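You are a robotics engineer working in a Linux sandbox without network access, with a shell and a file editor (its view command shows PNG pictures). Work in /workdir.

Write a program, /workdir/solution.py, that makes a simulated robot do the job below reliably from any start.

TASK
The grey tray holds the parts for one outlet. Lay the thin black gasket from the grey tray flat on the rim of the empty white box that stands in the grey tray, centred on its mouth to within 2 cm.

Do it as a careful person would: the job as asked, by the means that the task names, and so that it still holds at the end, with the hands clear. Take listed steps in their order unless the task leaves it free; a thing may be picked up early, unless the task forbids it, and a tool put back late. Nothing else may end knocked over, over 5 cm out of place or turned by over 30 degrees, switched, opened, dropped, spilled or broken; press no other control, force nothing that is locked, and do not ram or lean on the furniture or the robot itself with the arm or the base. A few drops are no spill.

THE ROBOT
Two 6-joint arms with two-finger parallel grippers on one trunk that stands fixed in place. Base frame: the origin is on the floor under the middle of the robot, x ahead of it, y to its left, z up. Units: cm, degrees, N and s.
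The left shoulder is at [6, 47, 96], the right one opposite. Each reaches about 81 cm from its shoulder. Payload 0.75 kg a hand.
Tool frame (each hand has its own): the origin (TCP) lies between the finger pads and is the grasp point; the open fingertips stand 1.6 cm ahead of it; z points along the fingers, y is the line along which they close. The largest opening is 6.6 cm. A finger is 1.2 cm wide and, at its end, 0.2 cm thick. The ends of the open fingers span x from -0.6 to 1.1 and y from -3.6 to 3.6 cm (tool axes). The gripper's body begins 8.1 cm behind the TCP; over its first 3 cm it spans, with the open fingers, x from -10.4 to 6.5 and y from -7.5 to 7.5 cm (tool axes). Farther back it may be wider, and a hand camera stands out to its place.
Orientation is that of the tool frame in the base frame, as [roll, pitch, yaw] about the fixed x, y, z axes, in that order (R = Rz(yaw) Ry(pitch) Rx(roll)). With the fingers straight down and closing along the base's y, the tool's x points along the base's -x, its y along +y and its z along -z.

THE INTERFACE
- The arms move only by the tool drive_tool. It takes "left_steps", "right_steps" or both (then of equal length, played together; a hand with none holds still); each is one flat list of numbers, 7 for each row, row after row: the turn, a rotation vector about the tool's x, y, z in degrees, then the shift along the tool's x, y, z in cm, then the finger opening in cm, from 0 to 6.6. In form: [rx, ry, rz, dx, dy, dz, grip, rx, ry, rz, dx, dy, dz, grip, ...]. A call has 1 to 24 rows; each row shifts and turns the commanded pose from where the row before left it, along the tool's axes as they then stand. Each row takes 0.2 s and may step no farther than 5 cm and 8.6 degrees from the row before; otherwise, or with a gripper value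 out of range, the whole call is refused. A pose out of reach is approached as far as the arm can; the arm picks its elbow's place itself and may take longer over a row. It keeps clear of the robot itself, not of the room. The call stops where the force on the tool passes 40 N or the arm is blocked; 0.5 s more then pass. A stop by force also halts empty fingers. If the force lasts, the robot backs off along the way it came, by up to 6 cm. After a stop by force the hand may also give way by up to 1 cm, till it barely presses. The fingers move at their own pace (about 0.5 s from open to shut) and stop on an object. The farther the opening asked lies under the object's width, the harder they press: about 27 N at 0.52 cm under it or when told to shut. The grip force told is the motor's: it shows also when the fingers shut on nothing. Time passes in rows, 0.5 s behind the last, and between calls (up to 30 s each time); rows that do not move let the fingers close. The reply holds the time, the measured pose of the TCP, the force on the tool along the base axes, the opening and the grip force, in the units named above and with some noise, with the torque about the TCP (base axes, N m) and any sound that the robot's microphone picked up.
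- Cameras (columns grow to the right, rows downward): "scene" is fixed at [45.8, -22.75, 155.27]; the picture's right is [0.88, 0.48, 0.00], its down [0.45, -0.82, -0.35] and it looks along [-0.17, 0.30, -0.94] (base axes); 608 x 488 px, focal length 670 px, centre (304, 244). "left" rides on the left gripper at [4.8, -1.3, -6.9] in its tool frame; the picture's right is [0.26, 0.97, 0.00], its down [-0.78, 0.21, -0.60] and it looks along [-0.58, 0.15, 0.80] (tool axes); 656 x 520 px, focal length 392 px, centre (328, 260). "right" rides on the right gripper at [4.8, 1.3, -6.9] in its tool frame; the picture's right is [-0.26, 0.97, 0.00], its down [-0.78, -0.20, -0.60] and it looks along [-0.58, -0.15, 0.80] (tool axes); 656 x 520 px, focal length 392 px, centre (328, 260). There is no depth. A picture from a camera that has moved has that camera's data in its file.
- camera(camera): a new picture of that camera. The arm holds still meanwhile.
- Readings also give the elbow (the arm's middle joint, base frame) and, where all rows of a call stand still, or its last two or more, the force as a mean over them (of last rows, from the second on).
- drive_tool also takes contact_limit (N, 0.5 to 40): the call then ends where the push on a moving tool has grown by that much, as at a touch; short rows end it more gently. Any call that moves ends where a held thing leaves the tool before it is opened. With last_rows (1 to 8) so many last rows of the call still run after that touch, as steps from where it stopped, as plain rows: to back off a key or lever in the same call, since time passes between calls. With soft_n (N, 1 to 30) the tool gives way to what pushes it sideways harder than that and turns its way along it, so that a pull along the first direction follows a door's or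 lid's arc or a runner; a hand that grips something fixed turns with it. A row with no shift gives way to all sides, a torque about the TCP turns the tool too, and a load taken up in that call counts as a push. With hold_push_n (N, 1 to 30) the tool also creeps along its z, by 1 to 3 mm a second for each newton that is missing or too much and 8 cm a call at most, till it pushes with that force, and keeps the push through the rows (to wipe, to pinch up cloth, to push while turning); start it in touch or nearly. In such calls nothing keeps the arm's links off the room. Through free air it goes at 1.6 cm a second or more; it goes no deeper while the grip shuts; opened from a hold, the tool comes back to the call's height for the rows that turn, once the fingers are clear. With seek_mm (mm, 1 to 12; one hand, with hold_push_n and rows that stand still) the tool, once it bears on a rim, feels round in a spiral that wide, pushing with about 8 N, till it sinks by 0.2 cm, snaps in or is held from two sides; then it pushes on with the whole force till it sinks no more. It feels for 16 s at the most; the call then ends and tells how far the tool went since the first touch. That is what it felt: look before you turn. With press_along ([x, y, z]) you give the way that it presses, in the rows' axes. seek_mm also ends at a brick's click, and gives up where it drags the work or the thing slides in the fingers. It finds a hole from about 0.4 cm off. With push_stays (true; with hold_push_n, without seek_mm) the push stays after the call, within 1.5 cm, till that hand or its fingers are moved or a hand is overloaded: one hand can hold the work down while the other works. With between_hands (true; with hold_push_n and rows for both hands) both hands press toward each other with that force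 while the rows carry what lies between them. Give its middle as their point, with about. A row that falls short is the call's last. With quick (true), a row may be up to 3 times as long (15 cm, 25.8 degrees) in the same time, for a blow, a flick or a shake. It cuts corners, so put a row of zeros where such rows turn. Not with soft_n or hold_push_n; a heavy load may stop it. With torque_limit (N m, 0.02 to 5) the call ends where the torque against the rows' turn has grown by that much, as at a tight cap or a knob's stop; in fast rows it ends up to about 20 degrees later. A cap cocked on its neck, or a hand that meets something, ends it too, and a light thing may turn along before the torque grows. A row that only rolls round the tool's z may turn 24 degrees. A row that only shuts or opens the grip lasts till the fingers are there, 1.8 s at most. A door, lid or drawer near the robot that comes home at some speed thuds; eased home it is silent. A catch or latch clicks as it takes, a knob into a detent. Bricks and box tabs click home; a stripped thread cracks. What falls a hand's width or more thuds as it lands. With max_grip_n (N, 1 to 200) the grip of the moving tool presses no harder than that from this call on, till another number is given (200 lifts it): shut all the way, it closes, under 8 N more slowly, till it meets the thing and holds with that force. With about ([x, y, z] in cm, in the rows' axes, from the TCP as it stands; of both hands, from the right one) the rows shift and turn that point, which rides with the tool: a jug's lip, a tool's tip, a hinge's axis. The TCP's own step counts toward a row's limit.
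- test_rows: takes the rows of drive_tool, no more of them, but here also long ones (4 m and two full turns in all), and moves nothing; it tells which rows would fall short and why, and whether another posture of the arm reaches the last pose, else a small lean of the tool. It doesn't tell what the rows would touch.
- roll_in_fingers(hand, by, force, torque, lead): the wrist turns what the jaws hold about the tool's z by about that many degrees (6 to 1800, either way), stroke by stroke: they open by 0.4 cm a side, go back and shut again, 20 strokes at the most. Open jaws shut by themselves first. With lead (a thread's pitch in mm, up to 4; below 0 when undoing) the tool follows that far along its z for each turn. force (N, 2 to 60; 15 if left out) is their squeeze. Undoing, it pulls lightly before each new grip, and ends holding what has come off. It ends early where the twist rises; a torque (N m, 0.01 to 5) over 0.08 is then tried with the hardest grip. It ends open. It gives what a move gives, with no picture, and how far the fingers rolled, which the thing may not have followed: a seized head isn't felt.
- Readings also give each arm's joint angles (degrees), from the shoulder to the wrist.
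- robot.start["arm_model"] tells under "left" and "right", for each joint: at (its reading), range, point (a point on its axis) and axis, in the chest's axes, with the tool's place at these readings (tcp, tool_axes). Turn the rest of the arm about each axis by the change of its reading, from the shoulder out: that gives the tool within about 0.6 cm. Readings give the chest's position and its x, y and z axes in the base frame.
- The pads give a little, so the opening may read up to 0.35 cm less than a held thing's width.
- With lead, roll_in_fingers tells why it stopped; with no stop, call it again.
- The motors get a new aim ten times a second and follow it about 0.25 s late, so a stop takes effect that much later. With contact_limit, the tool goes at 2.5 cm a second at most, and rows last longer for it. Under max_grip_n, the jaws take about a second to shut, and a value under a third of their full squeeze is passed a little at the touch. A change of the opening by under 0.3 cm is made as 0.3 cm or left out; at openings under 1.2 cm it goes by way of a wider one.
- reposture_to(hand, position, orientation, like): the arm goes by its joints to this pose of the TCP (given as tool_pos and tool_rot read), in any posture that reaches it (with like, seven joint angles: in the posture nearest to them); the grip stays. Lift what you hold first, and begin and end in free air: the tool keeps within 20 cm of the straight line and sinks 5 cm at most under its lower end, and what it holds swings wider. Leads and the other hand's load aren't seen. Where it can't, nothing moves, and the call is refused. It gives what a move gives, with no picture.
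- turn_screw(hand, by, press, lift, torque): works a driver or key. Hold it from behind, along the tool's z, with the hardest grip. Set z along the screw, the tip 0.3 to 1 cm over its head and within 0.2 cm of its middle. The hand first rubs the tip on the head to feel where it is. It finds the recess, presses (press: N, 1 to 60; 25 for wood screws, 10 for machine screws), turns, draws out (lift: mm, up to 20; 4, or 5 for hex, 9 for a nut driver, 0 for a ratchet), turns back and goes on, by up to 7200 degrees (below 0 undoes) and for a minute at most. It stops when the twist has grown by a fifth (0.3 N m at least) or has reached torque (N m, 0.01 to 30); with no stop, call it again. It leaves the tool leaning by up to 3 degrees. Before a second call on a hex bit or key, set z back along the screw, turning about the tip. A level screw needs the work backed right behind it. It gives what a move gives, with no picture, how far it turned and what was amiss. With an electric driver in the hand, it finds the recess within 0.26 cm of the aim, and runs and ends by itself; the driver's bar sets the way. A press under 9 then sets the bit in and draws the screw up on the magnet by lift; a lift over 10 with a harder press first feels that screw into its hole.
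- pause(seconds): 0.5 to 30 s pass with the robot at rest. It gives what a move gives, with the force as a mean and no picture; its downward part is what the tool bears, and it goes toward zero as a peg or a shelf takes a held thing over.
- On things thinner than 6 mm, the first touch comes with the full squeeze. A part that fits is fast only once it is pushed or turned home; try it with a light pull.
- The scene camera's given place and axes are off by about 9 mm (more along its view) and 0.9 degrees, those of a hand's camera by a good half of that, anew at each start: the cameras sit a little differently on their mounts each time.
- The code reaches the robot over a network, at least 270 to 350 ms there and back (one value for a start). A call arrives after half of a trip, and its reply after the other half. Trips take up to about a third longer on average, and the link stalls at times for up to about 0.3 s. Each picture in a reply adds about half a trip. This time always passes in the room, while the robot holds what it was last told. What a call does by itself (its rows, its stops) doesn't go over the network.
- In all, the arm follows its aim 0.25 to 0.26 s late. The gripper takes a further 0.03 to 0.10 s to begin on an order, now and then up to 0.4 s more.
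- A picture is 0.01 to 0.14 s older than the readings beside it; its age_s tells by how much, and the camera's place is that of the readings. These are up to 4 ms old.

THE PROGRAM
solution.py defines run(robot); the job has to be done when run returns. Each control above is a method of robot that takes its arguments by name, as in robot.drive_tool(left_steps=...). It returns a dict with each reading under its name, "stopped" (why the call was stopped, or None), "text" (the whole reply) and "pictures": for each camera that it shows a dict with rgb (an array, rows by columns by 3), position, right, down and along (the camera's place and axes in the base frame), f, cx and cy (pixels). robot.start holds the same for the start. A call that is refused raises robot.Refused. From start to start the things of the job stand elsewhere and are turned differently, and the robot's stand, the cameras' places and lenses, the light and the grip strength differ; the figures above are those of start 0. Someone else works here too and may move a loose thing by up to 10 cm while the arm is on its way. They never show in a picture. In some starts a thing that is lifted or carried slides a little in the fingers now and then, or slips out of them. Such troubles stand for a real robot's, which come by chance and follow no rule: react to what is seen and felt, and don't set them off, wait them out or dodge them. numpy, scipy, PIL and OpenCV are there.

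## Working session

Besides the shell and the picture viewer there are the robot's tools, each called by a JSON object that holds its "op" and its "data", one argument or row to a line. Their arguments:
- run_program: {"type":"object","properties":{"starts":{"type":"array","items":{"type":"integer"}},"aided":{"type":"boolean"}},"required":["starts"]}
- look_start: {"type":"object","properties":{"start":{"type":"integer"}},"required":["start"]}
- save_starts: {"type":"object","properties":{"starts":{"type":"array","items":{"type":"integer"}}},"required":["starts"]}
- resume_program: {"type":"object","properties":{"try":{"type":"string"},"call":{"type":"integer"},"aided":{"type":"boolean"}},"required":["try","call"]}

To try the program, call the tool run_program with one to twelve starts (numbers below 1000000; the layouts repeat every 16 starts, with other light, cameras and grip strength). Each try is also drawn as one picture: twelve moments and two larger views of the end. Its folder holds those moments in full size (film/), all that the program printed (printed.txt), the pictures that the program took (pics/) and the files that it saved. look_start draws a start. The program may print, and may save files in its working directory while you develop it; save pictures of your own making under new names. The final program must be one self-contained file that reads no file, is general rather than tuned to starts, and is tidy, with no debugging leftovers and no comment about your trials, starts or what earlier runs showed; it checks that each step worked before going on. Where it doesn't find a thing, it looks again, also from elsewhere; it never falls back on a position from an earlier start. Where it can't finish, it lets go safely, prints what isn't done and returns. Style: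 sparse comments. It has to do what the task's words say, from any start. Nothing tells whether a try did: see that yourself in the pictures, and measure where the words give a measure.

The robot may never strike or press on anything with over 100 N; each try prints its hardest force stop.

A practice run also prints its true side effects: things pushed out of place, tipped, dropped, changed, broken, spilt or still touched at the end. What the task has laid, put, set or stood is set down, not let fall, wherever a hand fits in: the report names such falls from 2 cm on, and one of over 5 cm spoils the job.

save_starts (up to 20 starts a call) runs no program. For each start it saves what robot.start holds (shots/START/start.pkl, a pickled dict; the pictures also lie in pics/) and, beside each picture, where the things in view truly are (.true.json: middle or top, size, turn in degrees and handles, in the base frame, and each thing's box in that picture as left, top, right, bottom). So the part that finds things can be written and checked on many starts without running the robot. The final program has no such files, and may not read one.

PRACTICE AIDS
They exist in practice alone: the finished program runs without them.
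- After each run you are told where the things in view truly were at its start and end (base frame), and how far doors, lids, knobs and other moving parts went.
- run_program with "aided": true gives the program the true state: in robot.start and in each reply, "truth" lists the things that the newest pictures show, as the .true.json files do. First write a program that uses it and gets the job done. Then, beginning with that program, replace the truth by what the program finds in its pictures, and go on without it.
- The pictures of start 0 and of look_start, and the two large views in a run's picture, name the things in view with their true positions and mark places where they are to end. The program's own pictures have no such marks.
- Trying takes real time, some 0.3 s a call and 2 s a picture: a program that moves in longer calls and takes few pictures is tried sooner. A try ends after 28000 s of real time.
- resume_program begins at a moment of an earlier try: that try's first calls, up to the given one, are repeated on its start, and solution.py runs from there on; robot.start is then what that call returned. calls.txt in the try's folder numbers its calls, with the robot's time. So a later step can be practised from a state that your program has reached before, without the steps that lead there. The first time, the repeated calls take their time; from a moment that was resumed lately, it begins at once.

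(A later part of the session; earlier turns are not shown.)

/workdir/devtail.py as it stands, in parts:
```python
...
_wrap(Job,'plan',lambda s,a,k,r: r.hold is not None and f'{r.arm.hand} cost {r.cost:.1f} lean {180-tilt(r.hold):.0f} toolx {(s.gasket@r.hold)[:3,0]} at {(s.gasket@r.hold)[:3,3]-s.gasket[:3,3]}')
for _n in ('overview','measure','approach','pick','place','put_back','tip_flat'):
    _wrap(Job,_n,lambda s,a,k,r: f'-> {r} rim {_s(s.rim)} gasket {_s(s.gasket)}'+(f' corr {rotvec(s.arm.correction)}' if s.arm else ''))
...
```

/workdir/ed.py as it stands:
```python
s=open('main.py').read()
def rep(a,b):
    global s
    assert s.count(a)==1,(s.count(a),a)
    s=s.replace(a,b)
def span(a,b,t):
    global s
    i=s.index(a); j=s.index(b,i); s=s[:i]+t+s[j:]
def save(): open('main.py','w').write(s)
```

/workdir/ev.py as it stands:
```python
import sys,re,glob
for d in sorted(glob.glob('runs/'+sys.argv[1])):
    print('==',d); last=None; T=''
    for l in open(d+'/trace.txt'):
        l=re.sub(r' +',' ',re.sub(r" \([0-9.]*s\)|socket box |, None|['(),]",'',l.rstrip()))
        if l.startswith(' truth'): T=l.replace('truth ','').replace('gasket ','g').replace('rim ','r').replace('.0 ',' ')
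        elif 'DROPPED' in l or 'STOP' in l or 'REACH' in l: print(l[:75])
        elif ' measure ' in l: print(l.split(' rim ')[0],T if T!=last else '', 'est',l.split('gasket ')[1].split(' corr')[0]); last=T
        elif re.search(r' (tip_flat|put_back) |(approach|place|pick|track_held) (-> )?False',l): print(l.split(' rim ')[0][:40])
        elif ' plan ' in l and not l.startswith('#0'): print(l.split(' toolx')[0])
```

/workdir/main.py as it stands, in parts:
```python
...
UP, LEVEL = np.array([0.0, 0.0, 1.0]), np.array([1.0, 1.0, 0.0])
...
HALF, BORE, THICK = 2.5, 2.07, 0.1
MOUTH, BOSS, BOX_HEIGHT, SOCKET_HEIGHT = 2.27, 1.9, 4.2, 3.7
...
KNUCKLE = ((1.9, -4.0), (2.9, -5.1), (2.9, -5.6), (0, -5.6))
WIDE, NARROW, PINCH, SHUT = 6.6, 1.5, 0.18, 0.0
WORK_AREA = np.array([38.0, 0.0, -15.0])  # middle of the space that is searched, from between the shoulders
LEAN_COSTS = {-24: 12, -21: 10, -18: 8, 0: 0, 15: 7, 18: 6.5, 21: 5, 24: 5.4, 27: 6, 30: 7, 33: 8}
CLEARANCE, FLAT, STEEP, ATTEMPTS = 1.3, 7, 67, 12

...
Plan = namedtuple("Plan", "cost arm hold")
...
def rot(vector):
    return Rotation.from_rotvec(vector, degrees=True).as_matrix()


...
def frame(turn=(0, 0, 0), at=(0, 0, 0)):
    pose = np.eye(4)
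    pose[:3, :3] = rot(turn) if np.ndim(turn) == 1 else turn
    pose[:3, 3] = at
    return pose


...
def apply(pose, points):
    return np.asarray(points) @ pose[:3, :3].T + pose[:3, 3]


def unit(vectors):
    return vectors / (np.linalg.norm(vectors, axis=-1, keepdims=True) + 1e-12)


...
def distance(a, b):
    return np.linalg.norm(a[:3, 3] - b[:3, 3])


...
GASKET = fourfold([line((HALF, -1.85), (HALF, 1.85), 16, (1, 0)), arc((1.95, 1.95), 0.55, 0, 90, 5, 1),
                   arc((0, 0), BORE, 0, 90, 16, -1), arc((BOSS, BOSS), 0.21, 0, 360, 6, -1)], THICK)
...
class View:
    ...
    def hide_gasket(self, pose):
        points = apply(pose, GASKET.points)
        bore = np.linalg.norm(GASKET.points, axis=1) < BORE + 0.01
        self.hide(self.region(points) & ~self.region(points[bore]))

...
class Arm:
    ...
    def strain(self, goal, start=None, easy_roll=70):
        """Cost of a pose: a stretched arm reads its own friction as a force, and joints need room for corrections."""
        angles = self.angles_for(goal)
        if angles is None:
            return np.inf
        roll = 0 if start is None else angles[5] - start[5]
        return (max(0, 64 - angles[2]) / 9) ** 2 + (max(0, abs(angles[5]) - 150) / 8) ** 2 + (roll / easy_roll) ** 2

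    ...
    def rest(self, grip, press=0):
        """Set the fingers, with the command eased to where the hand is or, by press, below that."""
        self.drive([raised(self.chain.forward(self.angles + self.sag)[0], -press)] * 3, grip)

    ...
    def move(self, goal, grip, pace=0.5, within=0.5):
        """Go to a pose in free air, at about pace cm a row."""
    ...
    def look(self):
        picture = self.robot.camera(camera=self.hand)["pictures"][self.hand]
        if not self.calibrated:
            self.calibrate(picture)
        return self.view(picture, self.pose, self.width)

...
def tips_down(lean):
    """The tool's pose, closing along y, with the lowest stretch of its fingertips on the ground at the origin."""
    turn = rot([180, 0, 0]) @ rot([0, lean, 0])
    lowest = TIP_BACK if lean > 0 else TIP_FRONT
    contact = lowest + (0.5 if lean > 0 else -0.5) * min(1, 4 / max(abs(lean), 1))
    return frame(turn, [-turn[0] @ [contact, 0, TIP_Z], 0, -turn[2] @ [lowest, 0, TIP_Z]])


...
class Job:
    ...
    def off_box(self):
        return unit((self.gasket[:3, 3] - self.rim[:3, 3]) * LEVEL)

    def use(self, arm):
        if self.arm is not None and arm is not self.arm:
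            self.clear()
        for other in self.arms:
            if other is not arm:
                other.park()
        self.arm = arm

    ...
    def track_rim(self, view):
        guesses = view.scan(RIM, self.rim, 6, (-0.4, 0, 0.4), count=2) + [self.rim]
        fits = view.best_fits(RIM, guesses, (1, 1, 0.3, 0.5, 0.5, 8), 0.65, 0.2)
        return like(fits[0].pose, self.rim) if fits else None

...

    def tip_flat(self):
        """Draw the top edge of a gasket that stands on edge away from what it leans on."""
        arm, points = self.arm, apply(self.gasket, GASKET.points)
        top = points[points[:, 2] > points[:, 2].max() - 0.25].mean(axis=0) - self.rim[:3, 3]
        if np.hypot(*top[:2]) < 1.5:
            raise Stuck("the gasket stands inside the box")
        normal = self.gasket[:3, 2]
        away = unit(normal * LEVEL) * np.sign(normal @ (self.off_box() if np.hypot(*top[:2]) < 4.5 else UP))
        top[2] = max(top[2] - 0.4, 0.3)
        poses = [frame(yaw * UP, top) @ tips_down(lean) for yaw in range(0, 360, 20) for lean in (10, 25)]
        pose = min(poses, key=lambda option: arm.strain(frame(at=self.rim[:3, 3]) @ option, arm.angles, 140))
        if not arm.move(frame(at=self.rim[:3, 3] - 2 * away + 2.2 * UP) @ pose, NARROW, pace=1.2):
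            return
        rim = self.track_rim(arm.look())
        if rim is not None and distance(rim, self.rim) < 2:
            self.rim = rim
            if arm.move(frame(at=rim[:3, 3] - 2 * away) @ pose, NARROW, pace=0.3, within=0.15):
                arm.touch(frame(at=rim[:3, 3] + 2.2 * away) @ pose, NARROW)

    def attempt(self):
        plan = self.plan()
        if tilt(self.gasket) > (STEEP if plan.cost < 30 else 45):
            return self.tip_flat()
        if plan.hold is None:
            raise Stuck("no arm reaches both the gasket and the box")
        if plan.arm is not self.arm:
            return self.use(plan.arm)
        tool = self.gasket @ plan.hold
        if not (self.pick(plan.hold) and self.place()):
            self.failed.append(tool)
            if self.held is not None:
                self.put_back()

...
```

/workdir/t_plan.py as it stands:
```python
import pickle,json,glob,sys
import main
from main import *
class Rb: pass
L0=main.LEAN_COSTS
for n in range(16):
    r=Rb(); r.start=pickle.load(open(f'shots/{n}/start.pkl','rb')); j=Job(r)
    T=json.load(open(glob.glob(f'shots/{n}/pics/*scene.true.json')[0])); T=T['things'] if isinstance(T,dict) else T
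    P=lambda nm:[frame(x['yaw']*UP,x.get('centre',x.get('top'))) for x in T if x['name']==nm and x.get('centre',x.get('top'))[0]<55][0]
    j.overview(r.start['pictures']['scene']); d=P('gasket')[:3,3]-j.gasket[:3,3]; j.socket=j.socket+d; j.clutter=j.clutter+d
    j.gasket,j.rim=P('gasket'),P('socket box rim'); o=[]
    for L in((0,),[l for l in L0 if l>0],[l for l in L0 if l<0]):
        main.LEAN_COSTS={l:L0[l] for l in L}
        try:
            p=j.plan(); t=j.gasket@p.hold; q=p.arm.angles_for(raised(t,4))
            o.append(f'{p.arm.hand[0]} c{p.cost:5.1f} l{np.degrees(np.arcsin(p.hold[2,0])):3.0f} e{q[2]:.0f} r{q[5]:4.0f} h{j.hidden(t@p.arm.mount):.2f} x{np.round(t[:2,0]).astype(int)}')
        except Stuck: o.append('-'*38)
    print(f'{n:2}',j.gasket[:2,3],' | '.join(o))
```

View /workdir/pics/m.png

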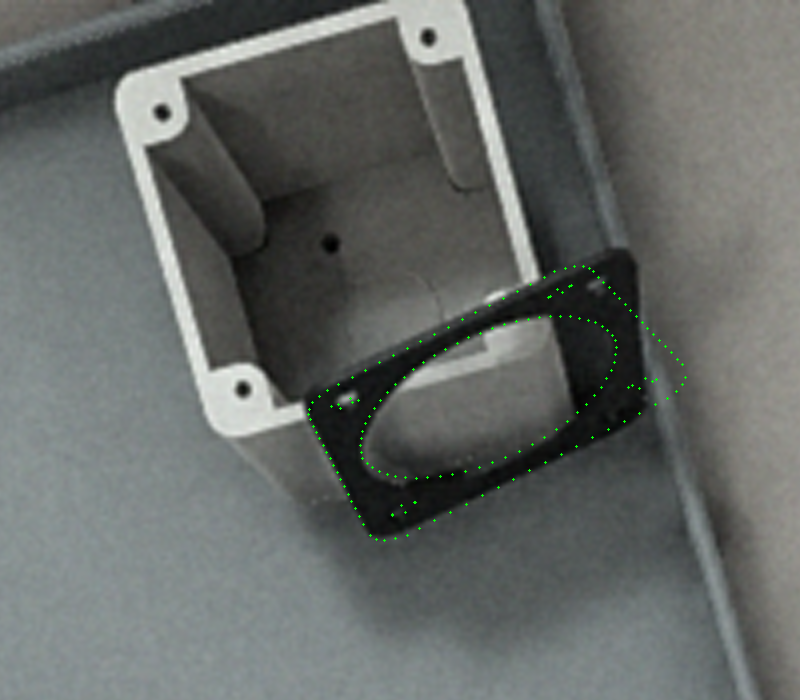

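```bash
cd /workdir && cat > /tmp/e.py <<'E'
import sys; sys.path.insert(0,'/workdir')
import ed
from ed import *
rep("(max(0, 64 - angles[2]) / 9) ** 2","(max(0, 66 - angles[2]) / 10) ** 3")
rep("WIDE, NARROW, PINCH, SHUT = 6.6, 1.5, 0.18, 0.0","WIDE, NARROW, AJAR, PINCH, SHUT = 6.6, 1.5, 0.5, 0.18, 0.0")
rep("CLEARANCE, FLAT, STEEP, ATTEMPTS = 1.3, 7, 67, 12","CLEARANCE, FLAT, ATTEMPTS = 1.3, 7, 12")
span("    def tip_flat(self):","        if plan.hold is None:",'''    def overtop(self):
        """How far a gasket that stands on the floor reaches over the rim."""
        return np.ptp(apply(self.gasket, GASKET.points)[:, 2]) - BOX_HEIGHT

    def topple(self):
        """Lay a standing gasket down: set the fingers behind its top, just over the rim, and open them."""
        points, normal = apply(self.gasket, GASKET.points), self.gasket[:3, 2]
        top = (points[points[:, 2] > points[:, 2].max() - 0.4].mean(axis=0) - self.rim[:3, 3]) * LEVEL
        away = unit(normal * LEVEL) * np.sign(normal @ (self.off_box() if np.linalg.norm(top) < 4.5 else UP))
        behind = top - away + max(self.overtop() / 2, self.overtop() - 0.7) * UP
        options = []
        for side, yaw, lean in product((-1, 1), (-20, 0, 20), range(-20, 41, 10)):
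            pose = frame(np.c_[side * np.cross(away, UP), side * away, UP] @ rot(yaw * UP), behind) @ tips_down(lean)
            for arm in self.arms:
                cost = arm.strain(frame(at=self.rim[:3, 3] + 2.5 * UP) @ pose) + 3 * (arm is not self.arm)
                options.append(Plan(cost + abs(yaw) / 8 + ((lean - 10) / 15) ** 2, arm, pose))
        _, arm, pose = min(options, key=lambda plan: plan.cost)
        if arm is not self.arm:
            return self.use(arm)
        for height, pace, within in ((2.5, 1.2, 0.6), (0.4, 0.4, 0.3), (0, 0.2, 0.15), (0, 0.2, 0.15)):
            if not (arm.move(frame(at=self.rim[:3, 3] + height * UP) @ pose, AJAR, pace, within) and self.follow_rim()):
                return
            if abs(arm.pose[2, 3] - self.rim[2, 3] - pose[2, 3]) < 0.13:
                break
        arm.rest(WIDE)
        if np.ptp(points @ away) > 2.2:
            arm.move(frame(at=(np.ptp(points @ away) - 2) * away) @ arm.pose, WIDE, pace=0.3)

    def follow_rim(self):
        view = self.arm.look()
        view.hide_gasket(self.gasket)
        rim = self.track_rim(view)
        if rim is None or distance(rim, self.rim) > 2:
            return False
        self.gasket, self.rim = frame(at=rim[:3, 3] - self.rim[:3, 3]) @ self.gasket, rim
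        return True

    def attempt(self):
        plan = self.plan()
        if plan.cost > 20 and self.overtop() > 0.35 and distance(self.gasket, self.rim) > HALF:
            return self.topple()
''')
save()
E
python /tmp/e.py; sed -i "s/'tip_flat'/'topple','follow_rim'/" devtail.py; sed -i 's/tip_flat/topple/; s/(approach|place/(follow_rim|approach|place/' ev.py; python t_plan.py | cut -c1-150; cat main.py devtail.py > solution.py; echo "_MODE='drop'; _DROPS=3" >> solution.py
```

```text
Traceback (most recent call last):
  File "/workdir/t_plan.py", line 15, in <module>
    p=j.plan(); t=j.gasket@p.hold; q=p.arm.angles_for(raised(t,4))
                  ~~~~~~~~^~~~~~~
ValueError: matmul: Input operand 1 does not have enough dimensions (has 0, gufunc core with signature (n?,k),(k,m?)->(n?,m?) requires 1)
```

{"op": "run_program", "data": {
  "starts": [26,9,15,12],
  "aided": true
}}

```text
start 26: the program ran to its end; ended at 2248 s after 314 calls; force stops 0; side effects: gasket doesn't lie flat; picture: runs/019_start26/film.png
truly, at the start (base frame, cm): gasket middle [47.7, -0.6, 78.4], turned -96.0 degrees; socket box rim top [48.5, 5.4, 82.5], turned 168.0 degrees; socket lid middle [47.4, -7.8, 81.8], turned to -0.0 degrees (shut 0.0, open 115.0); lidded socket middle [47.6, -7.8, 80.1], turned -90.0 degrees; screw middle [39.3, -4.9, 78.5], turned 88.0 degrees; screw middle [41.5, -1.6, 78.5], turned -2.0 degrees; grey parts tray middle [44.0, -0.6, 78.7], turned -90.0 degrees; screw middle [40.5, 0.7, 78.5], turned 158.0 degrees; cable gland middle [40.1, 7.2, 79.2], turned 125.0 degrees; socket box middle [48.5, 5.4, 80.4], turned 168.0 degrees; cross-head screwdriver middle [62.0, 23.4, 79.2], turned -96.0 degrees; socket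 lid middle [65.1, 36.2, 80.5], turned to -0.0 degrees (shut 0.0, open 115.0); gasket middle [65.0, 37.4, 80.5], turned -99.0 degrees; lidded socket middle [64.9, 37.9, 80.5], turned -105.0 degrees; socket with one screw standing middle [65.0, 39.5, 80.5], turned -100.0 degrees; gasket carton front flap middle [72.8, 17.3, 85.8], turned to 8.0 degrees (shut -90.0, open 8.0)
truly, at the end (base frame, cm): gasket middle [48.7, 2.4, 80.7], turned -98.0 degrees; socket box rim top [48.7, 5.5, 82.5], turned 168.0 degrees; socket lid middle [47.6, -7.7, 81.8], turned to -0.0 degrees (shut 0.0, open 115.0); lidded socket middle [47.8, -7.7, 80.1], turned -90.0 degrees; screw middle [41.6, -1.4, 78.5], turned 3.0 degrees; grey parts tray middle [44.2, -0.5, 78.7], turned -90.0 degrees; screw middle [39.5, -4.8, 78.5], turned 86.0 degrees; screw middle [39.7, -0.4, 78.5], turned -84.0 degrees; screw middle [40.6, 0.8, 78.5], turned 140.0 degrees; socket box middle [48.7, 5.5, 80.4], turned 168.0 degrees; cable gland middle [40.3, 7.4, 79.2], turned 125.0 degrees; cross-head screwdriver middle [62.0, 23.4, 79.2], turned -96.0 degrees; lidded socket middle [64.9, 37.9, 80.5], turned -105.0 degrees; socket lid middle [65.1, 36.2, 80.5], turned to -0.0 degrees (shut 0.0, open 115.0); socket with one screw standing middle [65.0, 39.5, 80.5], turned -100.0 degrees; gasket carton right flap middle [76.5, 10.1, 85.5], turned to 0.0 degrees (shut -90.0, open 0.0)
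truly, parts that move: socket lid turns from 0 (shut) to 115 (open) degrees: -0 at the start, -0 to -0 on the way, -0 at the end; socket lid turns from 0 (shut) to 115 (open) degrees: -0 at the start, -0 to -0 on the way, -0 at the end; gasket carton front flap turns from -90 (shut) to 8 (open) degrees: 8 at the start, 8 to 8 on the way, 8 at the end; gland carton front flap turns from -90 (shut) to 11 (open) degrees: 11 at the start, 11 to 11 on the way, 11 at the end; socket lid turns from 0 (shut) to 115 (open) degrees: -0 at the start, -0 to -0 on the way, -0 at the end; gasket carton right flap turns from -90 (shut) to 0 (open) degrees: 0 at the start, 0 to 0 on the way, 0 at the end; socket lid turns from 0 (shut) to 115 (open) degrees: -0 at the start, -0 to -0 on the way, -0 at the end; screw carton front flap turns from -90 (shut) to 5 (open) degrees: 5 at the start, 5 to 5 on the way, 5 at the end
Not done: the gasket isn't laid on the box, as 12 attempts at it have failed.

start 9: the program ran to its end; ended at 514 s after 141 calls; force stops 0; side effects: none; picture: runs/019_start9/film.png
truly, at the start (base frame, cm): gasket middle [42.7, -5.6, 78.4], turned -96.0 degrees; socket box rim top [43.3, 2.5, 82.5], turned 36.0 degrees; cable gland middle [35.1, 2.2, 79.2], turned 125.0 degrees; socket box middle [43.3, 2.5, 80.4], turned 36.0 degrees; screw middle [35.5, -4.3, 78.5], turned 158.0 degrees; screw middle [34.5, -5.5, 78.5], turned -87.0 degrees; grey parts tray middle [39.0, -5.6, 78.7], turned -90.0 degrees; screw middle [36.5, -6.6, 78.5], turned -2.0 degrees; screw middle [34.3, -9.9, 78.5], turned 88.0 degrees; socket lid middle [42.4, -12.8, 81.8], turned to -0.0 degrees (shut 0.0, open 115.0); cross-head screwdriver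 middle [57.0, 18.4, 79.2], turned -96.0 degrees; lidded socket middle [42.6, -12.8, 80.1], turned -90.0 degrees; gasket carton front flap middle [67.8, 12.3, 85.8], turned to 8.0 degrees (shut -90.0, open 8.0); socket lid middle [60.1, 31.2, 80.5], turned to -0.0 degrees (shut 0.0, open 115.0); gasket middle [60.0, 32.4, 80.5], turned -99.0 degrees; lidded socket middle [59.9, 32.9, 80.5], turned -105.0 degrees
truly, at the end (base frame, cm): gasket middle [43.7, 3.9, 82.6], turned 127.0 degrees; socket box rim top [43.8, 3.8, 82.5], turned 37.0 degrees; socket box middle [43.8, 3.8, 80.4], turned 37.0 degrees; cable gland middle [35.6, 3.2, 79.2], turned 128.0 degrees; socket lid middle [43.2, -11.5, 81.8], turned to -0.0 degrees (shut 0.0, open 115.0); grey parts tray middle [39.7, -4.1, 78.7], turned -89.0 degrees; screw middle [36.0, -3.1, 78.5], turned 110.0 degrees; screw middle [37.0, -5.5, 78.5], turned 9.0 degrees; screw middle [35.4, -4.6, 78.5], turned 128.0 degrees; lidded socket middle [43.4, -11.5, 80.1], turned -90.0 degrees; screw middle [35.1, -9.2, 78.5], turned 104.0 degrees; cross-head screwdriver middle [57.0, 18.4, 79.2], turned -96.0 degrees; gasket carton front flap middle [67.8, 12.3, 85.8], turned to 8.0 degrees (shut -90.0, open 8.0); gasket carton middle [72.5, 11.6, 80.7], turned -98.0 degrees
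truly, parts that move: socket lid turns from 0 (shut) to 115 (open) degrees: -0 at the start, -0 to -0 on the way, -0 at the end; gasket carton front flap turns from -90 (shut) to 8 (open) degrees: 8 at the start, 8 to 8 on the way, 8 at the end; socket lid turns from 0 (shut) to 115 (open) degrees: -0 at the start, -0 to -0 on the way, -0 at the end; socket lid turns from 0 (shut) to 115 (open) degrees: -0 at the start, -0 to -0 on the way, -0 at the end; gasket carton right flap turns from -90 (shut) to 0 (open) degrees: 0 at the start, 0 to 0 on the way, 0 at the end; socket box carton front flap turns from -90 (shut) to 58 (open) degrees: 58.5 at the start, 58.5 to 58.5 on the way, 58.5 at the end; gasket carton back flap turns from -90 (shut) to 0 (open) degrees: -1.6 at the start, -1.6 to -1.6 on the way, -1.6 at the end; socket lid turns from 0 (shut) to 115 (open) degrees: -0 at the start, -0 to -0 on the way, -0 at the end
Done: the gasket lies flat on the rim of the box.

start 15: the program ran to its end; ended at 1765 s after 254 calls; force stops 0; side effects: gasket doesn't lie flat; picture: runs/019_start15/film.png
truly, at the start (base frame, cm): gasket middle [47.7, -5.6, 78.4], turned -96.0 degrees; socket box rim top [46.9, 2.8, 82.5], turned 159.0 degrees; cable gland middle [40.1, 2.2, 79.2], turned 125.0 degrees; socket box middle [46.9, 2.8, 80.4], turned 159.0 degrees; socket lid middle [47.4, -12.8, 81.8], turned to -0.0 degrees (shut 0.0, open 115.0); lidded socket middle [47.6, -12.8, 80.1], turned -90.0 degrees; screw middle [39.3, -9.9, 78.5], turned 88.0 degrees; screw middle [40.5, -4.3, 78.5], turned 158.0 degrees; screw middle [41.5, -6.6, 78.5], turned -2.0 degrees; screw middle [39.5, -5.5, 78.5], turned -87.0 degrees; cross-head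 screwdriver middle [62.0, 18.4, 79.2], turned -96.0 degrees; grey parts tray middle [44.0, -5.6, 78.7], turned -90.0 degrees; screw middle [63.1, 32.1, 82.4], turned 91.0 degrees; socket lid middle [65.1, 31.2, 80.5], turned to -0.0 degrees (shut 0.0, open 115.0); gasket middle [65.0, 32.4, 80.5], turned -99.0 degrees; lidded socket middle [64.9, 32.9, 80.5], turned -105.0 degrees
truly, at the end (base frame, cm): gasket middle [48.8, -0.1, 80.7], turned 87.0 degrees; socket box rim top [48.1, 3.0, 82.5], turned 158.0 degrees; socket lid middle [48.4, -12.6, 81.8], turned to -0.0 degrees (shut 0.0, open 115.0); lidded socket middle [48.6, -12.6, 80.1], turned -90.0 degrees; grey parts tray middle [45.2, -5.4, 78.7], turned -91.0 degrees; screw middle [42.2, -6.4, 78.5], turned 16.0 degrees; screw middle [40.3, -9.5, 78.5], turned -54.0 degrees; screw middle [40.6, -5.0, 78.5], turned -79.0 degrees; screw middle [41.1, -4.1, 78.5], turned 6.0 degrees; socket box middle [48.1, 3.0, 80.4], turned 158.0 degrees; cable gland middle [41.3, 2.5, 79.2], turned 124.0 degrees; cross-head screwdriver middle [62.0, 18.4, 79.2], turned -96.0 degrees; lidded socket middle [64.9, 32.9, 80.5], turned -105.0 degrees; socket lid middle [65.1, 31.2, 80.5], turned to -0.0 degrees (shut 0.0, open 115.0); gasket carton right flap middle [76.5, 5.1, 85.5], turned to 0.0 degrees (shut -90.0, open 0.0); gasket carton front flap middle [72.8, 12.3, 85.8], turned to 8.0 degrees (shut -90.0, open 8.0)
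truly, parts that move: socket lid turns from 0 (shut) to 115 (open) degrees: -0 at the start, -0 to -0 on the way, -0 at the end; socket lid turns from 0 (shut) to 115 (open) degrees: -0 at the start, -0 to -0 on the way, -0 at the end; socket lid turns from 0 (shut) to 115 (open) degrees: -0 at the start, -0 to -0 on the way, -0 at the end; gasket carton front flap turns from -90 (shut) to 8 (open) degrees: 8 at the start, 8 to 8 on the way, 8 at the end; gasket carton right flap turns from -90 (shut) to 0 (open) degrees: 0 at the start, 0 to 0 on the way, 0 at the end; socket lid turns from 0 (shut) to 115 (open) degrees: -0 at the start, -0 to -0 on the way, -0 at the end; socket lid turns from 0 (shut) to 115 (open) degrees: -0 at the start, -0 to -0 on the way, -0 at the end; socket lid turns from 0 (shut) to 115 (open) degrees: -0 at the start, -0 to -0 on the way, -0 at the end
Not done: the gasket isn't laid on the box, as 12 attempts at it have failed.

start 12: the program ran to its end; ended at 501 s after 133 calls; force stops 0; side effects: none; picture: runs/019_start12/film.png
truly, at the start (base frame, cm): gasket middle [42.7, 4.4, 78.4], turned -96.0 degrees; socket box rim top [41.1, 10.5, 82.5], turned -173.0 degrees; cable gland middle [35.1, 12.2, 79.2], turned 125.0 degrees; socket box middle [41.1, 10.5, 80.4], turned -173.0 degrees; screw middle [35.5, 5.7, 78.5], turned 158.0 degrees; socket lid middle [42.4, -2.8, 81.8], turned to -0.0 degrees (shut 0.0, open 115.0); screw middle [34.5, 4.5, 78.5], turned -87.0 degrees; grey parts tray middle [39.0, 4.4, 78.7], turned -90.0 degrees; screw middle [34.3, 0.1, 78.5], turned 88.0 degrees; screw middle [36.5, 3.4, 78.5], turned -2.0 degrees; lidded socket middle [42.6, -2.8, 80.1], turned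 -90.0 degrees; cross-head screwdriver middle [57.0, 28.4, 79.2], turned -96.0 degrees; gasket carton front flap middle [67.8, 22.3, 85.8], turned to 8.0 degrees (shut -90.0, open 8.0); gasket carton right flap middle [71.5, 15.1, 85.5], turned to 0.0 degrees (shut -90.0, open 0.0); gland carton front flap middle [68.2, 37.6, 85.7], turned to 11.0 degrees (shut -90.0, open 11.0); socket with one screw standing middle [60.0, 44.5, 80.5], turned -100.0 degrees
truly, at the end (base frame, cm): gasket middle [41.5, 10.1, 82.6], turned -84.0 degrees; socket box rim top [41.6, 10.1, 82.5], turned -174.0 degrees; socket box middle [41.6, 10.1, 80.4], turned -174.0 degrees; cable gland middle [35.6, 11.9, 79.2], turned 125.0 degrees; screw middle [35.8, 5.3, 78.5], turned 13.0 degrees; grey parts tray middle [39.6, 4.1, 78.7], turned -90.0 degrees; socket lid middle [42.8, -3.1, 81.8], turned to -0.0 degrees (shut 0.0, open 115.0); screw middle [36.8, 3.0, 78.5], turned 12.0 degrees; screw middle [35.1, 4.2, 78.5], turned -78.0 degrees; lidded socket middle [43.0, -3.1, 80.1], turned -90.0 degrees; screw middle [34.9, -0.2, 78.5], turned 30.0 degrees; cross-head screwdriver middle [57.0, 28.4, 79.2], turned -96.0 degrees; parts scale tare button middle [53.9, -47.0, 79.9], slid to -0.0 (shut 0.0, open 0.2); parts scale middle [62.5, -41.5, 78.9], turned -90.0 degrees; bin for finished sockets middle [63.0, -60.5, 84.2], turned -90.0 degrees; socket lid middle [60.1, 41.2, 80.5], turned to -0.0 degrees (shut 0.0, open 115.0)
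truly, parts that move: socket lid turns from 0 (shut) to 115 (open) degrees: -0 at the start, -0 to -0 on the way, -0 at the end; gasket carton front flap turns from -90 (shut) to 8 (open) degrees: 8 at the start, 8 to 8 on the way, 8 at the end; gasket carton right flap turns from -90 (shut) to 0 (open) degrees: 0 at the start, 0 to 0 on the way, 0 at the end; gland carton front flap turns from -90 (shut) to 11 (open) degrees: 11 at the start, 11 to 11 on the way, 11 at the end; socket box carton front flap turns from -90 (shut) to 58 (open) degrees: 58.5 at the start, 58.5 to 58.5 on the way, 58.5 at the end; socket lid turns from 0 (shut) to 115 (open) degrees: -0 at the start, -0 to -0 on the way, -0 at the end; socket lid turns from 0 (shut) to 115 (open) degrees: -0 at the start, -0 to -0 on the way, -0 at the end; socket lid turns from 0 (shut) to 115 (open) degrees: -0 at the start, -0 to -0 on the way, -0 at the end
Done: the gasket lies flat on the rim of the box.
```

```bash
cd /workdir; sed -i 's/except Stuck:/except ValueError:/' t_plan.py; for r in 9 12; do python ev.py "019_start$r" | cut -c1-112 | grep -v put_back | grep -v 'False  est'; done; python ev.py 019_start26 | cut -c1-112 | grep -v put_back | head -32;  python ev.py 019_start15 | cut -c1-112 | grep -v put_back | grep -v 'False  est' | head -30
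```

```text
== runs/019_start9
#5 measure -> True  [g[42.7 -5.6 78.4] -96 0 r[43.3 2.5 82.5] 36.0] est [42.87 -5.28 78.71]y83.8t0.1
#5 plan right cost 12.8 lean 18
#10 measure -> True  est [42.8 -6.12 77.92]y83.8t0.2
#10 plan right cost 10.1 lean 18
 DROPPED at [-0.21 -2.32 0. ]
#31 measure -> False  [g[43.5 -0.7 80.8] -89 78 r[43.5 2.7 82.5] 36.0] est [43.51 0.09 83.98]y93.5t0.1
#37 measure -> True  est [43.39 -0.74 80.43]y0.6t78.7
#37 plan False
#47 topple -> None
#50 measure -> True  [g[43.4 -4 78.4] 90 180 r[43.5 2.7 82.5] 36.0] est [43.77 -4.77 77.9 ]y-1.0t0.4
#50 plan right cost 7.2 lean 24
 DROPPED at [ 0.22 -2.8 0. ]
#68 measure -> False  [g[43.3 -0.3 80.8] 84 102 r[43.5 2.9 82.5] 36.0] est [44.17 -0.78 83.6 ]y-7.1t0.1
#70 measure -> True  est [43.26 -0.51 80.45]y-0.9t78.2
#70 plan False
#73 topple -> None
#78 measure -> True  est [43.34 0.24 80.26]y-1.4t78.1
#78 plan False
#87 topple -> None
#90 measure -> True  [g[42.9 -3.7 78.4] -96 0 r[43.5 2.9 82.5] 36.0] est [42.57 -3.2 77.92]y84.4t0.2
#90 plan right cost 9.5 lean 24
#96 measure -> True  est [43. -4.3 77.94]y84.4t0.2
#96 plan right cost 10.6 lean 18
 DROPPED at [ 0.64 -2.01 0. ]
#116 measure -> True  [g[44.6 -2.9 78.4] 106 180 r[43.6 3.3 82.5] 36.0] est [44.81 -3.31 77.96]y16.7t0.1
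#116 plan right cost 12.1 lean 21
#141 measure -> True  [g[43.7 3.9 82.6] 127 180 r[43.8 3.8 82.5] 37.0] est [43.89 3.31 81.93]y36.5t2.5
== runs/019_start12
#4 measure -> True  [g[42.7 4.4 78.4] -96 0 r[41.1 10.5 82.5] -173.0] est [42.49 4.69 77.77]y-5.4t0.2
#4 plan left cost 0.7 lean 0
 DROPPED at [ 0.46 -2.02 0. ]
#23 measure -> True  [g[41.7 8.3 82.6] -77 0 r[41.2 10.4 82.5] -173.0] est [41.36 9.28 81.98]y13.6t3.7
#23 plan left cost 1.5 lean 0
#27 approach -> False
#27 pick -> False
#30 measure -> True  est [42.05 8.77 82.58]y14.0t1.0
#30 plan left cost 0.7 lean 0
 DROPPED at [ 1.56 -2.86 0. ]
#50 measure -> True  [g[43.1 5.3 78.4] 95 180 r[41.3 10.5 82.5] -175.0] est [42.71 5.78 77.68]y4.8t1.1
#50 plan left cost 4.3 lean 0
 DROPPED at [ 0.17 -3.54 0. ]
#69 measure -> False  [g[41.4 6.6 80.6] 86 114 r[41.5 10.4 82.5] -175.0] est [41.88 7.1 84.34]y-4.3t0.5
#83 measure -> True  est [41.02 7.04 80.62]y-1.7t66.6
#83 plan right cost 21.7 lean 33
#85 topple -> None
#98 measure -> True  est [41.67 6.67 80.67]y-0.6t66.0
#98 plan right cost 24.7 lean 33
#105 topple -> None
#108 measure -> True  [g[41.2 2.8 78.4] -94 0 r[41.5 10.4 82.5] -175.0] est [41.4 2.99 78.41]y-2.1t0.2
#108 plan left cost 0.2 lean 0
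#133 measure -> True  [g[41.5 10.1 82.6] -84 0 r[41.6 10.1 82.5] -174.0] est [40.1 10.93 82.01]y5.8t6.1
== runs/019_start26
#4 measure -> True  [g[47.7 -0.6 78.4] -96 0 r[48.5 5.4 82.5] 168.0] est [48.03 -1.05 78.25]y84.7t0.3
#4 plan right cost 30.7 lean 27
 DROPPED at [-0.97 -2.54 0. ]
#22 measure -> False  [g[48.7 2.4 80.7] -98 77 r[48.7 5.5 82.5] 168.0] est [48.06 2.47 83.99]y101.2t0.2
#26 measure -> True  est [48.91 1.96 80.43]y88.2t76.5
#26 plan False
#28 topple -> None
#31 measure -> False  est [48.91 1.96 80.43]y88.2t76.5
#34 measure -> False  est [48.91 1.96 80.43]y88.2t76.5
#37 measure -> False  est [48.91 1.96 80.43]y88.2t76.5
#39 measure -> False  est [48.91 1.96 80.43]y88.2t76.5
#45 measure -> False  est [48.91 1.96 80.43]y88.2t76.5
#49 measure -> True  est [48.78 2.09 80.64]y-1.7t76.7
#49 plan False
#51 topple -> None
#54 measure -> False  est [48.78 2.09 80.64]y-1.7t76.7
#57 measure -> False  est [48.78 2.09 80.64]y-1.7t76.7
#61 measure -> False  est [48.78 2.09 80.64]y-1.7t76.7
#67 measure -> False  est [48.78 2.09 80.64]y-1.7t76.7
#73 measure -> False  est [48.78 2.09 80.64]y-1.7t76.7
#77 measure -> True  est [48.76 2.1 80.64]y88.2t76.9
#77 plan False
#79 topple -> None
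#82 measure -> False  est [48.76 2.1 80.64]y88.2t76.9
#85 measure -> False  est [48.76 2.1 80.64]y88.2t76.9
#88 measure -> False  est [48.76 2.1 80.64]y88.2t76.9
#90 measure -> False  est [48.76 2.1 80.64]y88.2t76.9
#96 measure -> False  est [48.76 2.1 80.64]y88.2t76.9
#100 measure -> True  est [48.78 2.09 80.59]y88.3t76.6
#100 plan False
#102 topple -> None
== runs/019_start15
#4 measure -> True  [g[47.7 -5.6 78.4] -96 0 r[46.9 2.8 82.5] 159.0] est [47.43 -5.43 77.18]y83.9t0.1
#4 plan right cost 11.8 lean 24
 STOP stopped in row 12 right hand: the held thing left the tool; the comma
 DROPPED at [ 0.98 -2.42 0. ]
#22 measure -> False  [g[47.9 -0.3 80.7] -89 77 r[47.2 2.9 82.5] 159.0] est [47.32 0.3 82.89]y92.2t0.5
#25 measure -> True  est [47.33 -0.05 79.21]y0.5t77.2
#25 plan False
#36 topple -> None
#39 measure -> True  [g[48.4 -3.8 78.4] 90 180 r[47.6 2.7 82.5] 159.0] est [48.31 -3.14 78.3 ]y1.5t0.2
#39 plan right cost 8.4 lean 27
 DROPPED at [ 1.55 -2.89 0. ]
#62 measure -> False  [g[48.8 -0.1 80.7] 87 103 r[48.1 3 82.5] 158.0] est [48.4 0.31 82.85]y-7.3t0.0
#65 measure -> True  est [48.01 0.19 79.19]y-0.1t76.6
#65 plan False
#66 topple -> None
#86 measure -> True  est [47.87 0.18 79.18]y89.6t76.5
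#86 plan False
#87 topple -> None
#107 measure -> True  est [47.87 0.14 79.19]y-0.3t76.6
#107 plan False
#108 topple -> None
#128 measure -> True  est [47.84 0.12 79.18]y-0.3t76.5
#128 plan False
#129 topple -> None
#149 measure -> True  est [47.88 0.16 79.19]y89.8t76.6
#149 plan False
#150 topple -> None
#170 measure -> True  est [47.85 0.17 79.19]y-0.3t76.5
#170 plan False
```

```bash
cd /workdir && grep -E "measure|swing" runs/019_start12/trace.txt | awk '/swing/{s=$0} /measure.*True/{print s; print $0}' | sed -E 's/ \([0-9.]*s\)//; s/dq.*//; s/ +/ /g' | cut -c1-150 | paste - - | sed -E 's/#[0-9]+ swing//' | cut -c1-210; python t_plan.py | cut -c1-150
```

```text
 l t15.2 q[37 27 75 28 69 89] 	#4 measure -> True rim [40.88 10.74 82.07]y7.2t0.2 gasket [42.49 4.69 77.77]y-5.4t0.2 corr [-2.7 -1.72 -2.42]
 l t62.1 q[ 41 15 85 16 59 128] 	#23 measure -> True rim [40.85 11.45 82.2 ]y7.5t0.0 gasket [41.36 9.28 81.98]y13.6t3.7 corr [ 0.64 -0.76 -2.45]
 l t88.3 q[ 57 25 72 -27 76 -115] 	#30 measure -> True rim [41.53 10.95 82.76]y8.0t1.0 gasket [42.05 8.77 82.58]y14.0t1.0 corr [ 1.59 1.09 -3.02]
 l t139.3 q[36 22 76 28 70 91] 	#50 measure -> True rim [41.02 10.91 82.09]y5.5t1.1 gasket [42.71 5.78 77.68]y4.8t1.1 corr [-1.96 -1.45 -3.05]
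 r t287.1 q[ 54 33 65 14 47 136] 	#83 measure -> True rim [41.1 10.77 82.67]y5.4t0.0 gasket [41.02 7.04 80.62]y-1.7t66.6 corr [-0.35 1.99 0. ]
 l t398.8 q[ 58 31 65 -26 84 -117] 	#98 measure -> True rim [41.64 10.44 82.7 ]y7.0t0.0 gasket [41.67 6.67 80.67]y-0.6t66.0 corr [-0.47 1.76 -2.98]
 l t433.8 q[ 59 28 71 -30 76 -112] 	#108 measure -> True rim [41.55 10.54 82.69]y6.9t0.2 gasket [41.4 2.99 78.41]y-2.1t0.2 corr [ 0.64 2.09 -2.88]
 l t500.9 q[ 40 12 92 18 50 124] 	#133 measure -> True rim [41.6 10.71 82.3 ]y6.4t0.7 gasket [40.1 10.93 82.01]y5.8t6.1 corr [ 0.64 2.09 -2.88]
 0 [47.7 -5.6] -------------------------------------- | r c 24.4 l 24 e72 r-111 h0.00 x[1 0] | r c 14.4 l-21 e59 r -53 h0.00 x[ 0 -1]
 1 [ 42.7 -10.6] r c  4.5 l  0 e66 r -41 h0.00 x[ 0 -1] | r c  7.8 l 24 e88 r 116 h0.00 x[0 1] | r c 11.8 l-18 e83 r -55 h0.00 x[ 0 -1]
 2 [42.7 -5.6] r c 37.6 l  0 e62 r -34 h0.00 x[ 0 -1] | r c  7.1 l 21 e85 r 130 h0.00 x[0 1] | r c 10.2 l-18 e81 r -46 h0.00 x[ 0 -1]
 3 [47.7 -5.6] -------------------------------------- | r c  7.2 l 21 e73 r 128 h0.00 x[0 1] | r c 11.7 l-18 e69 r -48 h0.00 x[ 0 -1]
 4 [ 47.7 -10.6] r c 10.6 l  0 e64 r 139 h0.00 x[0 1] | r c  7.2 l 21 e84 r 121 h0.00 x[0 1] | r c 10.4 l-18 e80 r -55 h0.00 x[ 0 -1]
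 5 [ 42.7 -10.6] r c  3.4 l  0 e77 r -37 h0.00 x[ 0 -1] | r c  7.3 l 21 e95 r 123 h0.00 x[0 1] | r c 10.2 l-18 e92 r -52 h0.00 x[ 0 -1]
 6 [ 42.7 -10.6] r c  2.1 l  0 e77 r 143 h0.00 x[0 1] | r c  7.0 l 21 e95 r 123 h0.00 x[0 1] | r c 10.0 l-18 e92 r -52 h0.00 x[ 0 -1]
 7 [42.7 -0.6] l c 24.7 l  0 e38 r 138 h0.00 x[ 0 -1] | l c 10.0 l 15 e60 r 130 h0.00 x[ 0 -1] | l c 11.8 l-18 e63 r -53 h0.22 x[0 1]
 8 [42.7 -0.6] l c 24.5 l  0 e38 r 138 h0.00 x[ 0 -1] | l c  8.8 l 18 e64 r 127 h0.00 x[ 0 -1] | l c 13.7 l-18 e63 r -53 h0.29 x[0 1]
 9 [42.7 -5.6] -------------------------------------- | r c 10.6 l 24 e83 r-104 h0.00 x[1 0] | r c 13.4 l-18 e71 r -49 h0.00 x[ 0 -1]
10 [47.7 -0.6] -------------------------------------- | r c 22.7 l 27 e66 r 128 h0.00 x[0 1] | l c 30.9 l-18 e45 r -54 h0.44 x[0 1]
11 [47.7 -0.6] -------------------------------------- | r c 25.7 l 27 e66 r 128 h0.00 x[0 1] | l c 36.6 l-18 e45 r -54 h0.51 x[0 1]
12 [42.7  4.4] l c  2.2 l  0 e61 r 135 h0.00 x[ 0 -1] | l c 12.3 l 15 e61 r 122 h0.00 x[ 0 -1] | l c 15.7 l-18 e63 r -60 h0.34 x[0 1]
13 [42.7  9.4] l c  2.0 l  0 e76 r 131 h0.00 x[ 0 -1] | l c  7.0 l 21 e91 r 110 h0.00 x[ 0 -1] | l c 10.0 l-18 e88 r -65 h0.00 x[0 1]
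14 [42.7 -0.6] l c 24.1 l  0 e38 r 138 h0.00 x[ 0 -1] | l c  7.0 l 21 e67 r 124 h0.00 x[ 0 -1] | l c 10.1 l-18 e63 r -53 h0.02 x[0 1]
15 [47.7 -5.6] -------------------------------------- | r c  9.4 l 24 e76 r 124 h0.00 x[0 1] | r c 15.9 l-24 e75 r -55 h0.00 x[ 0 -1]
```

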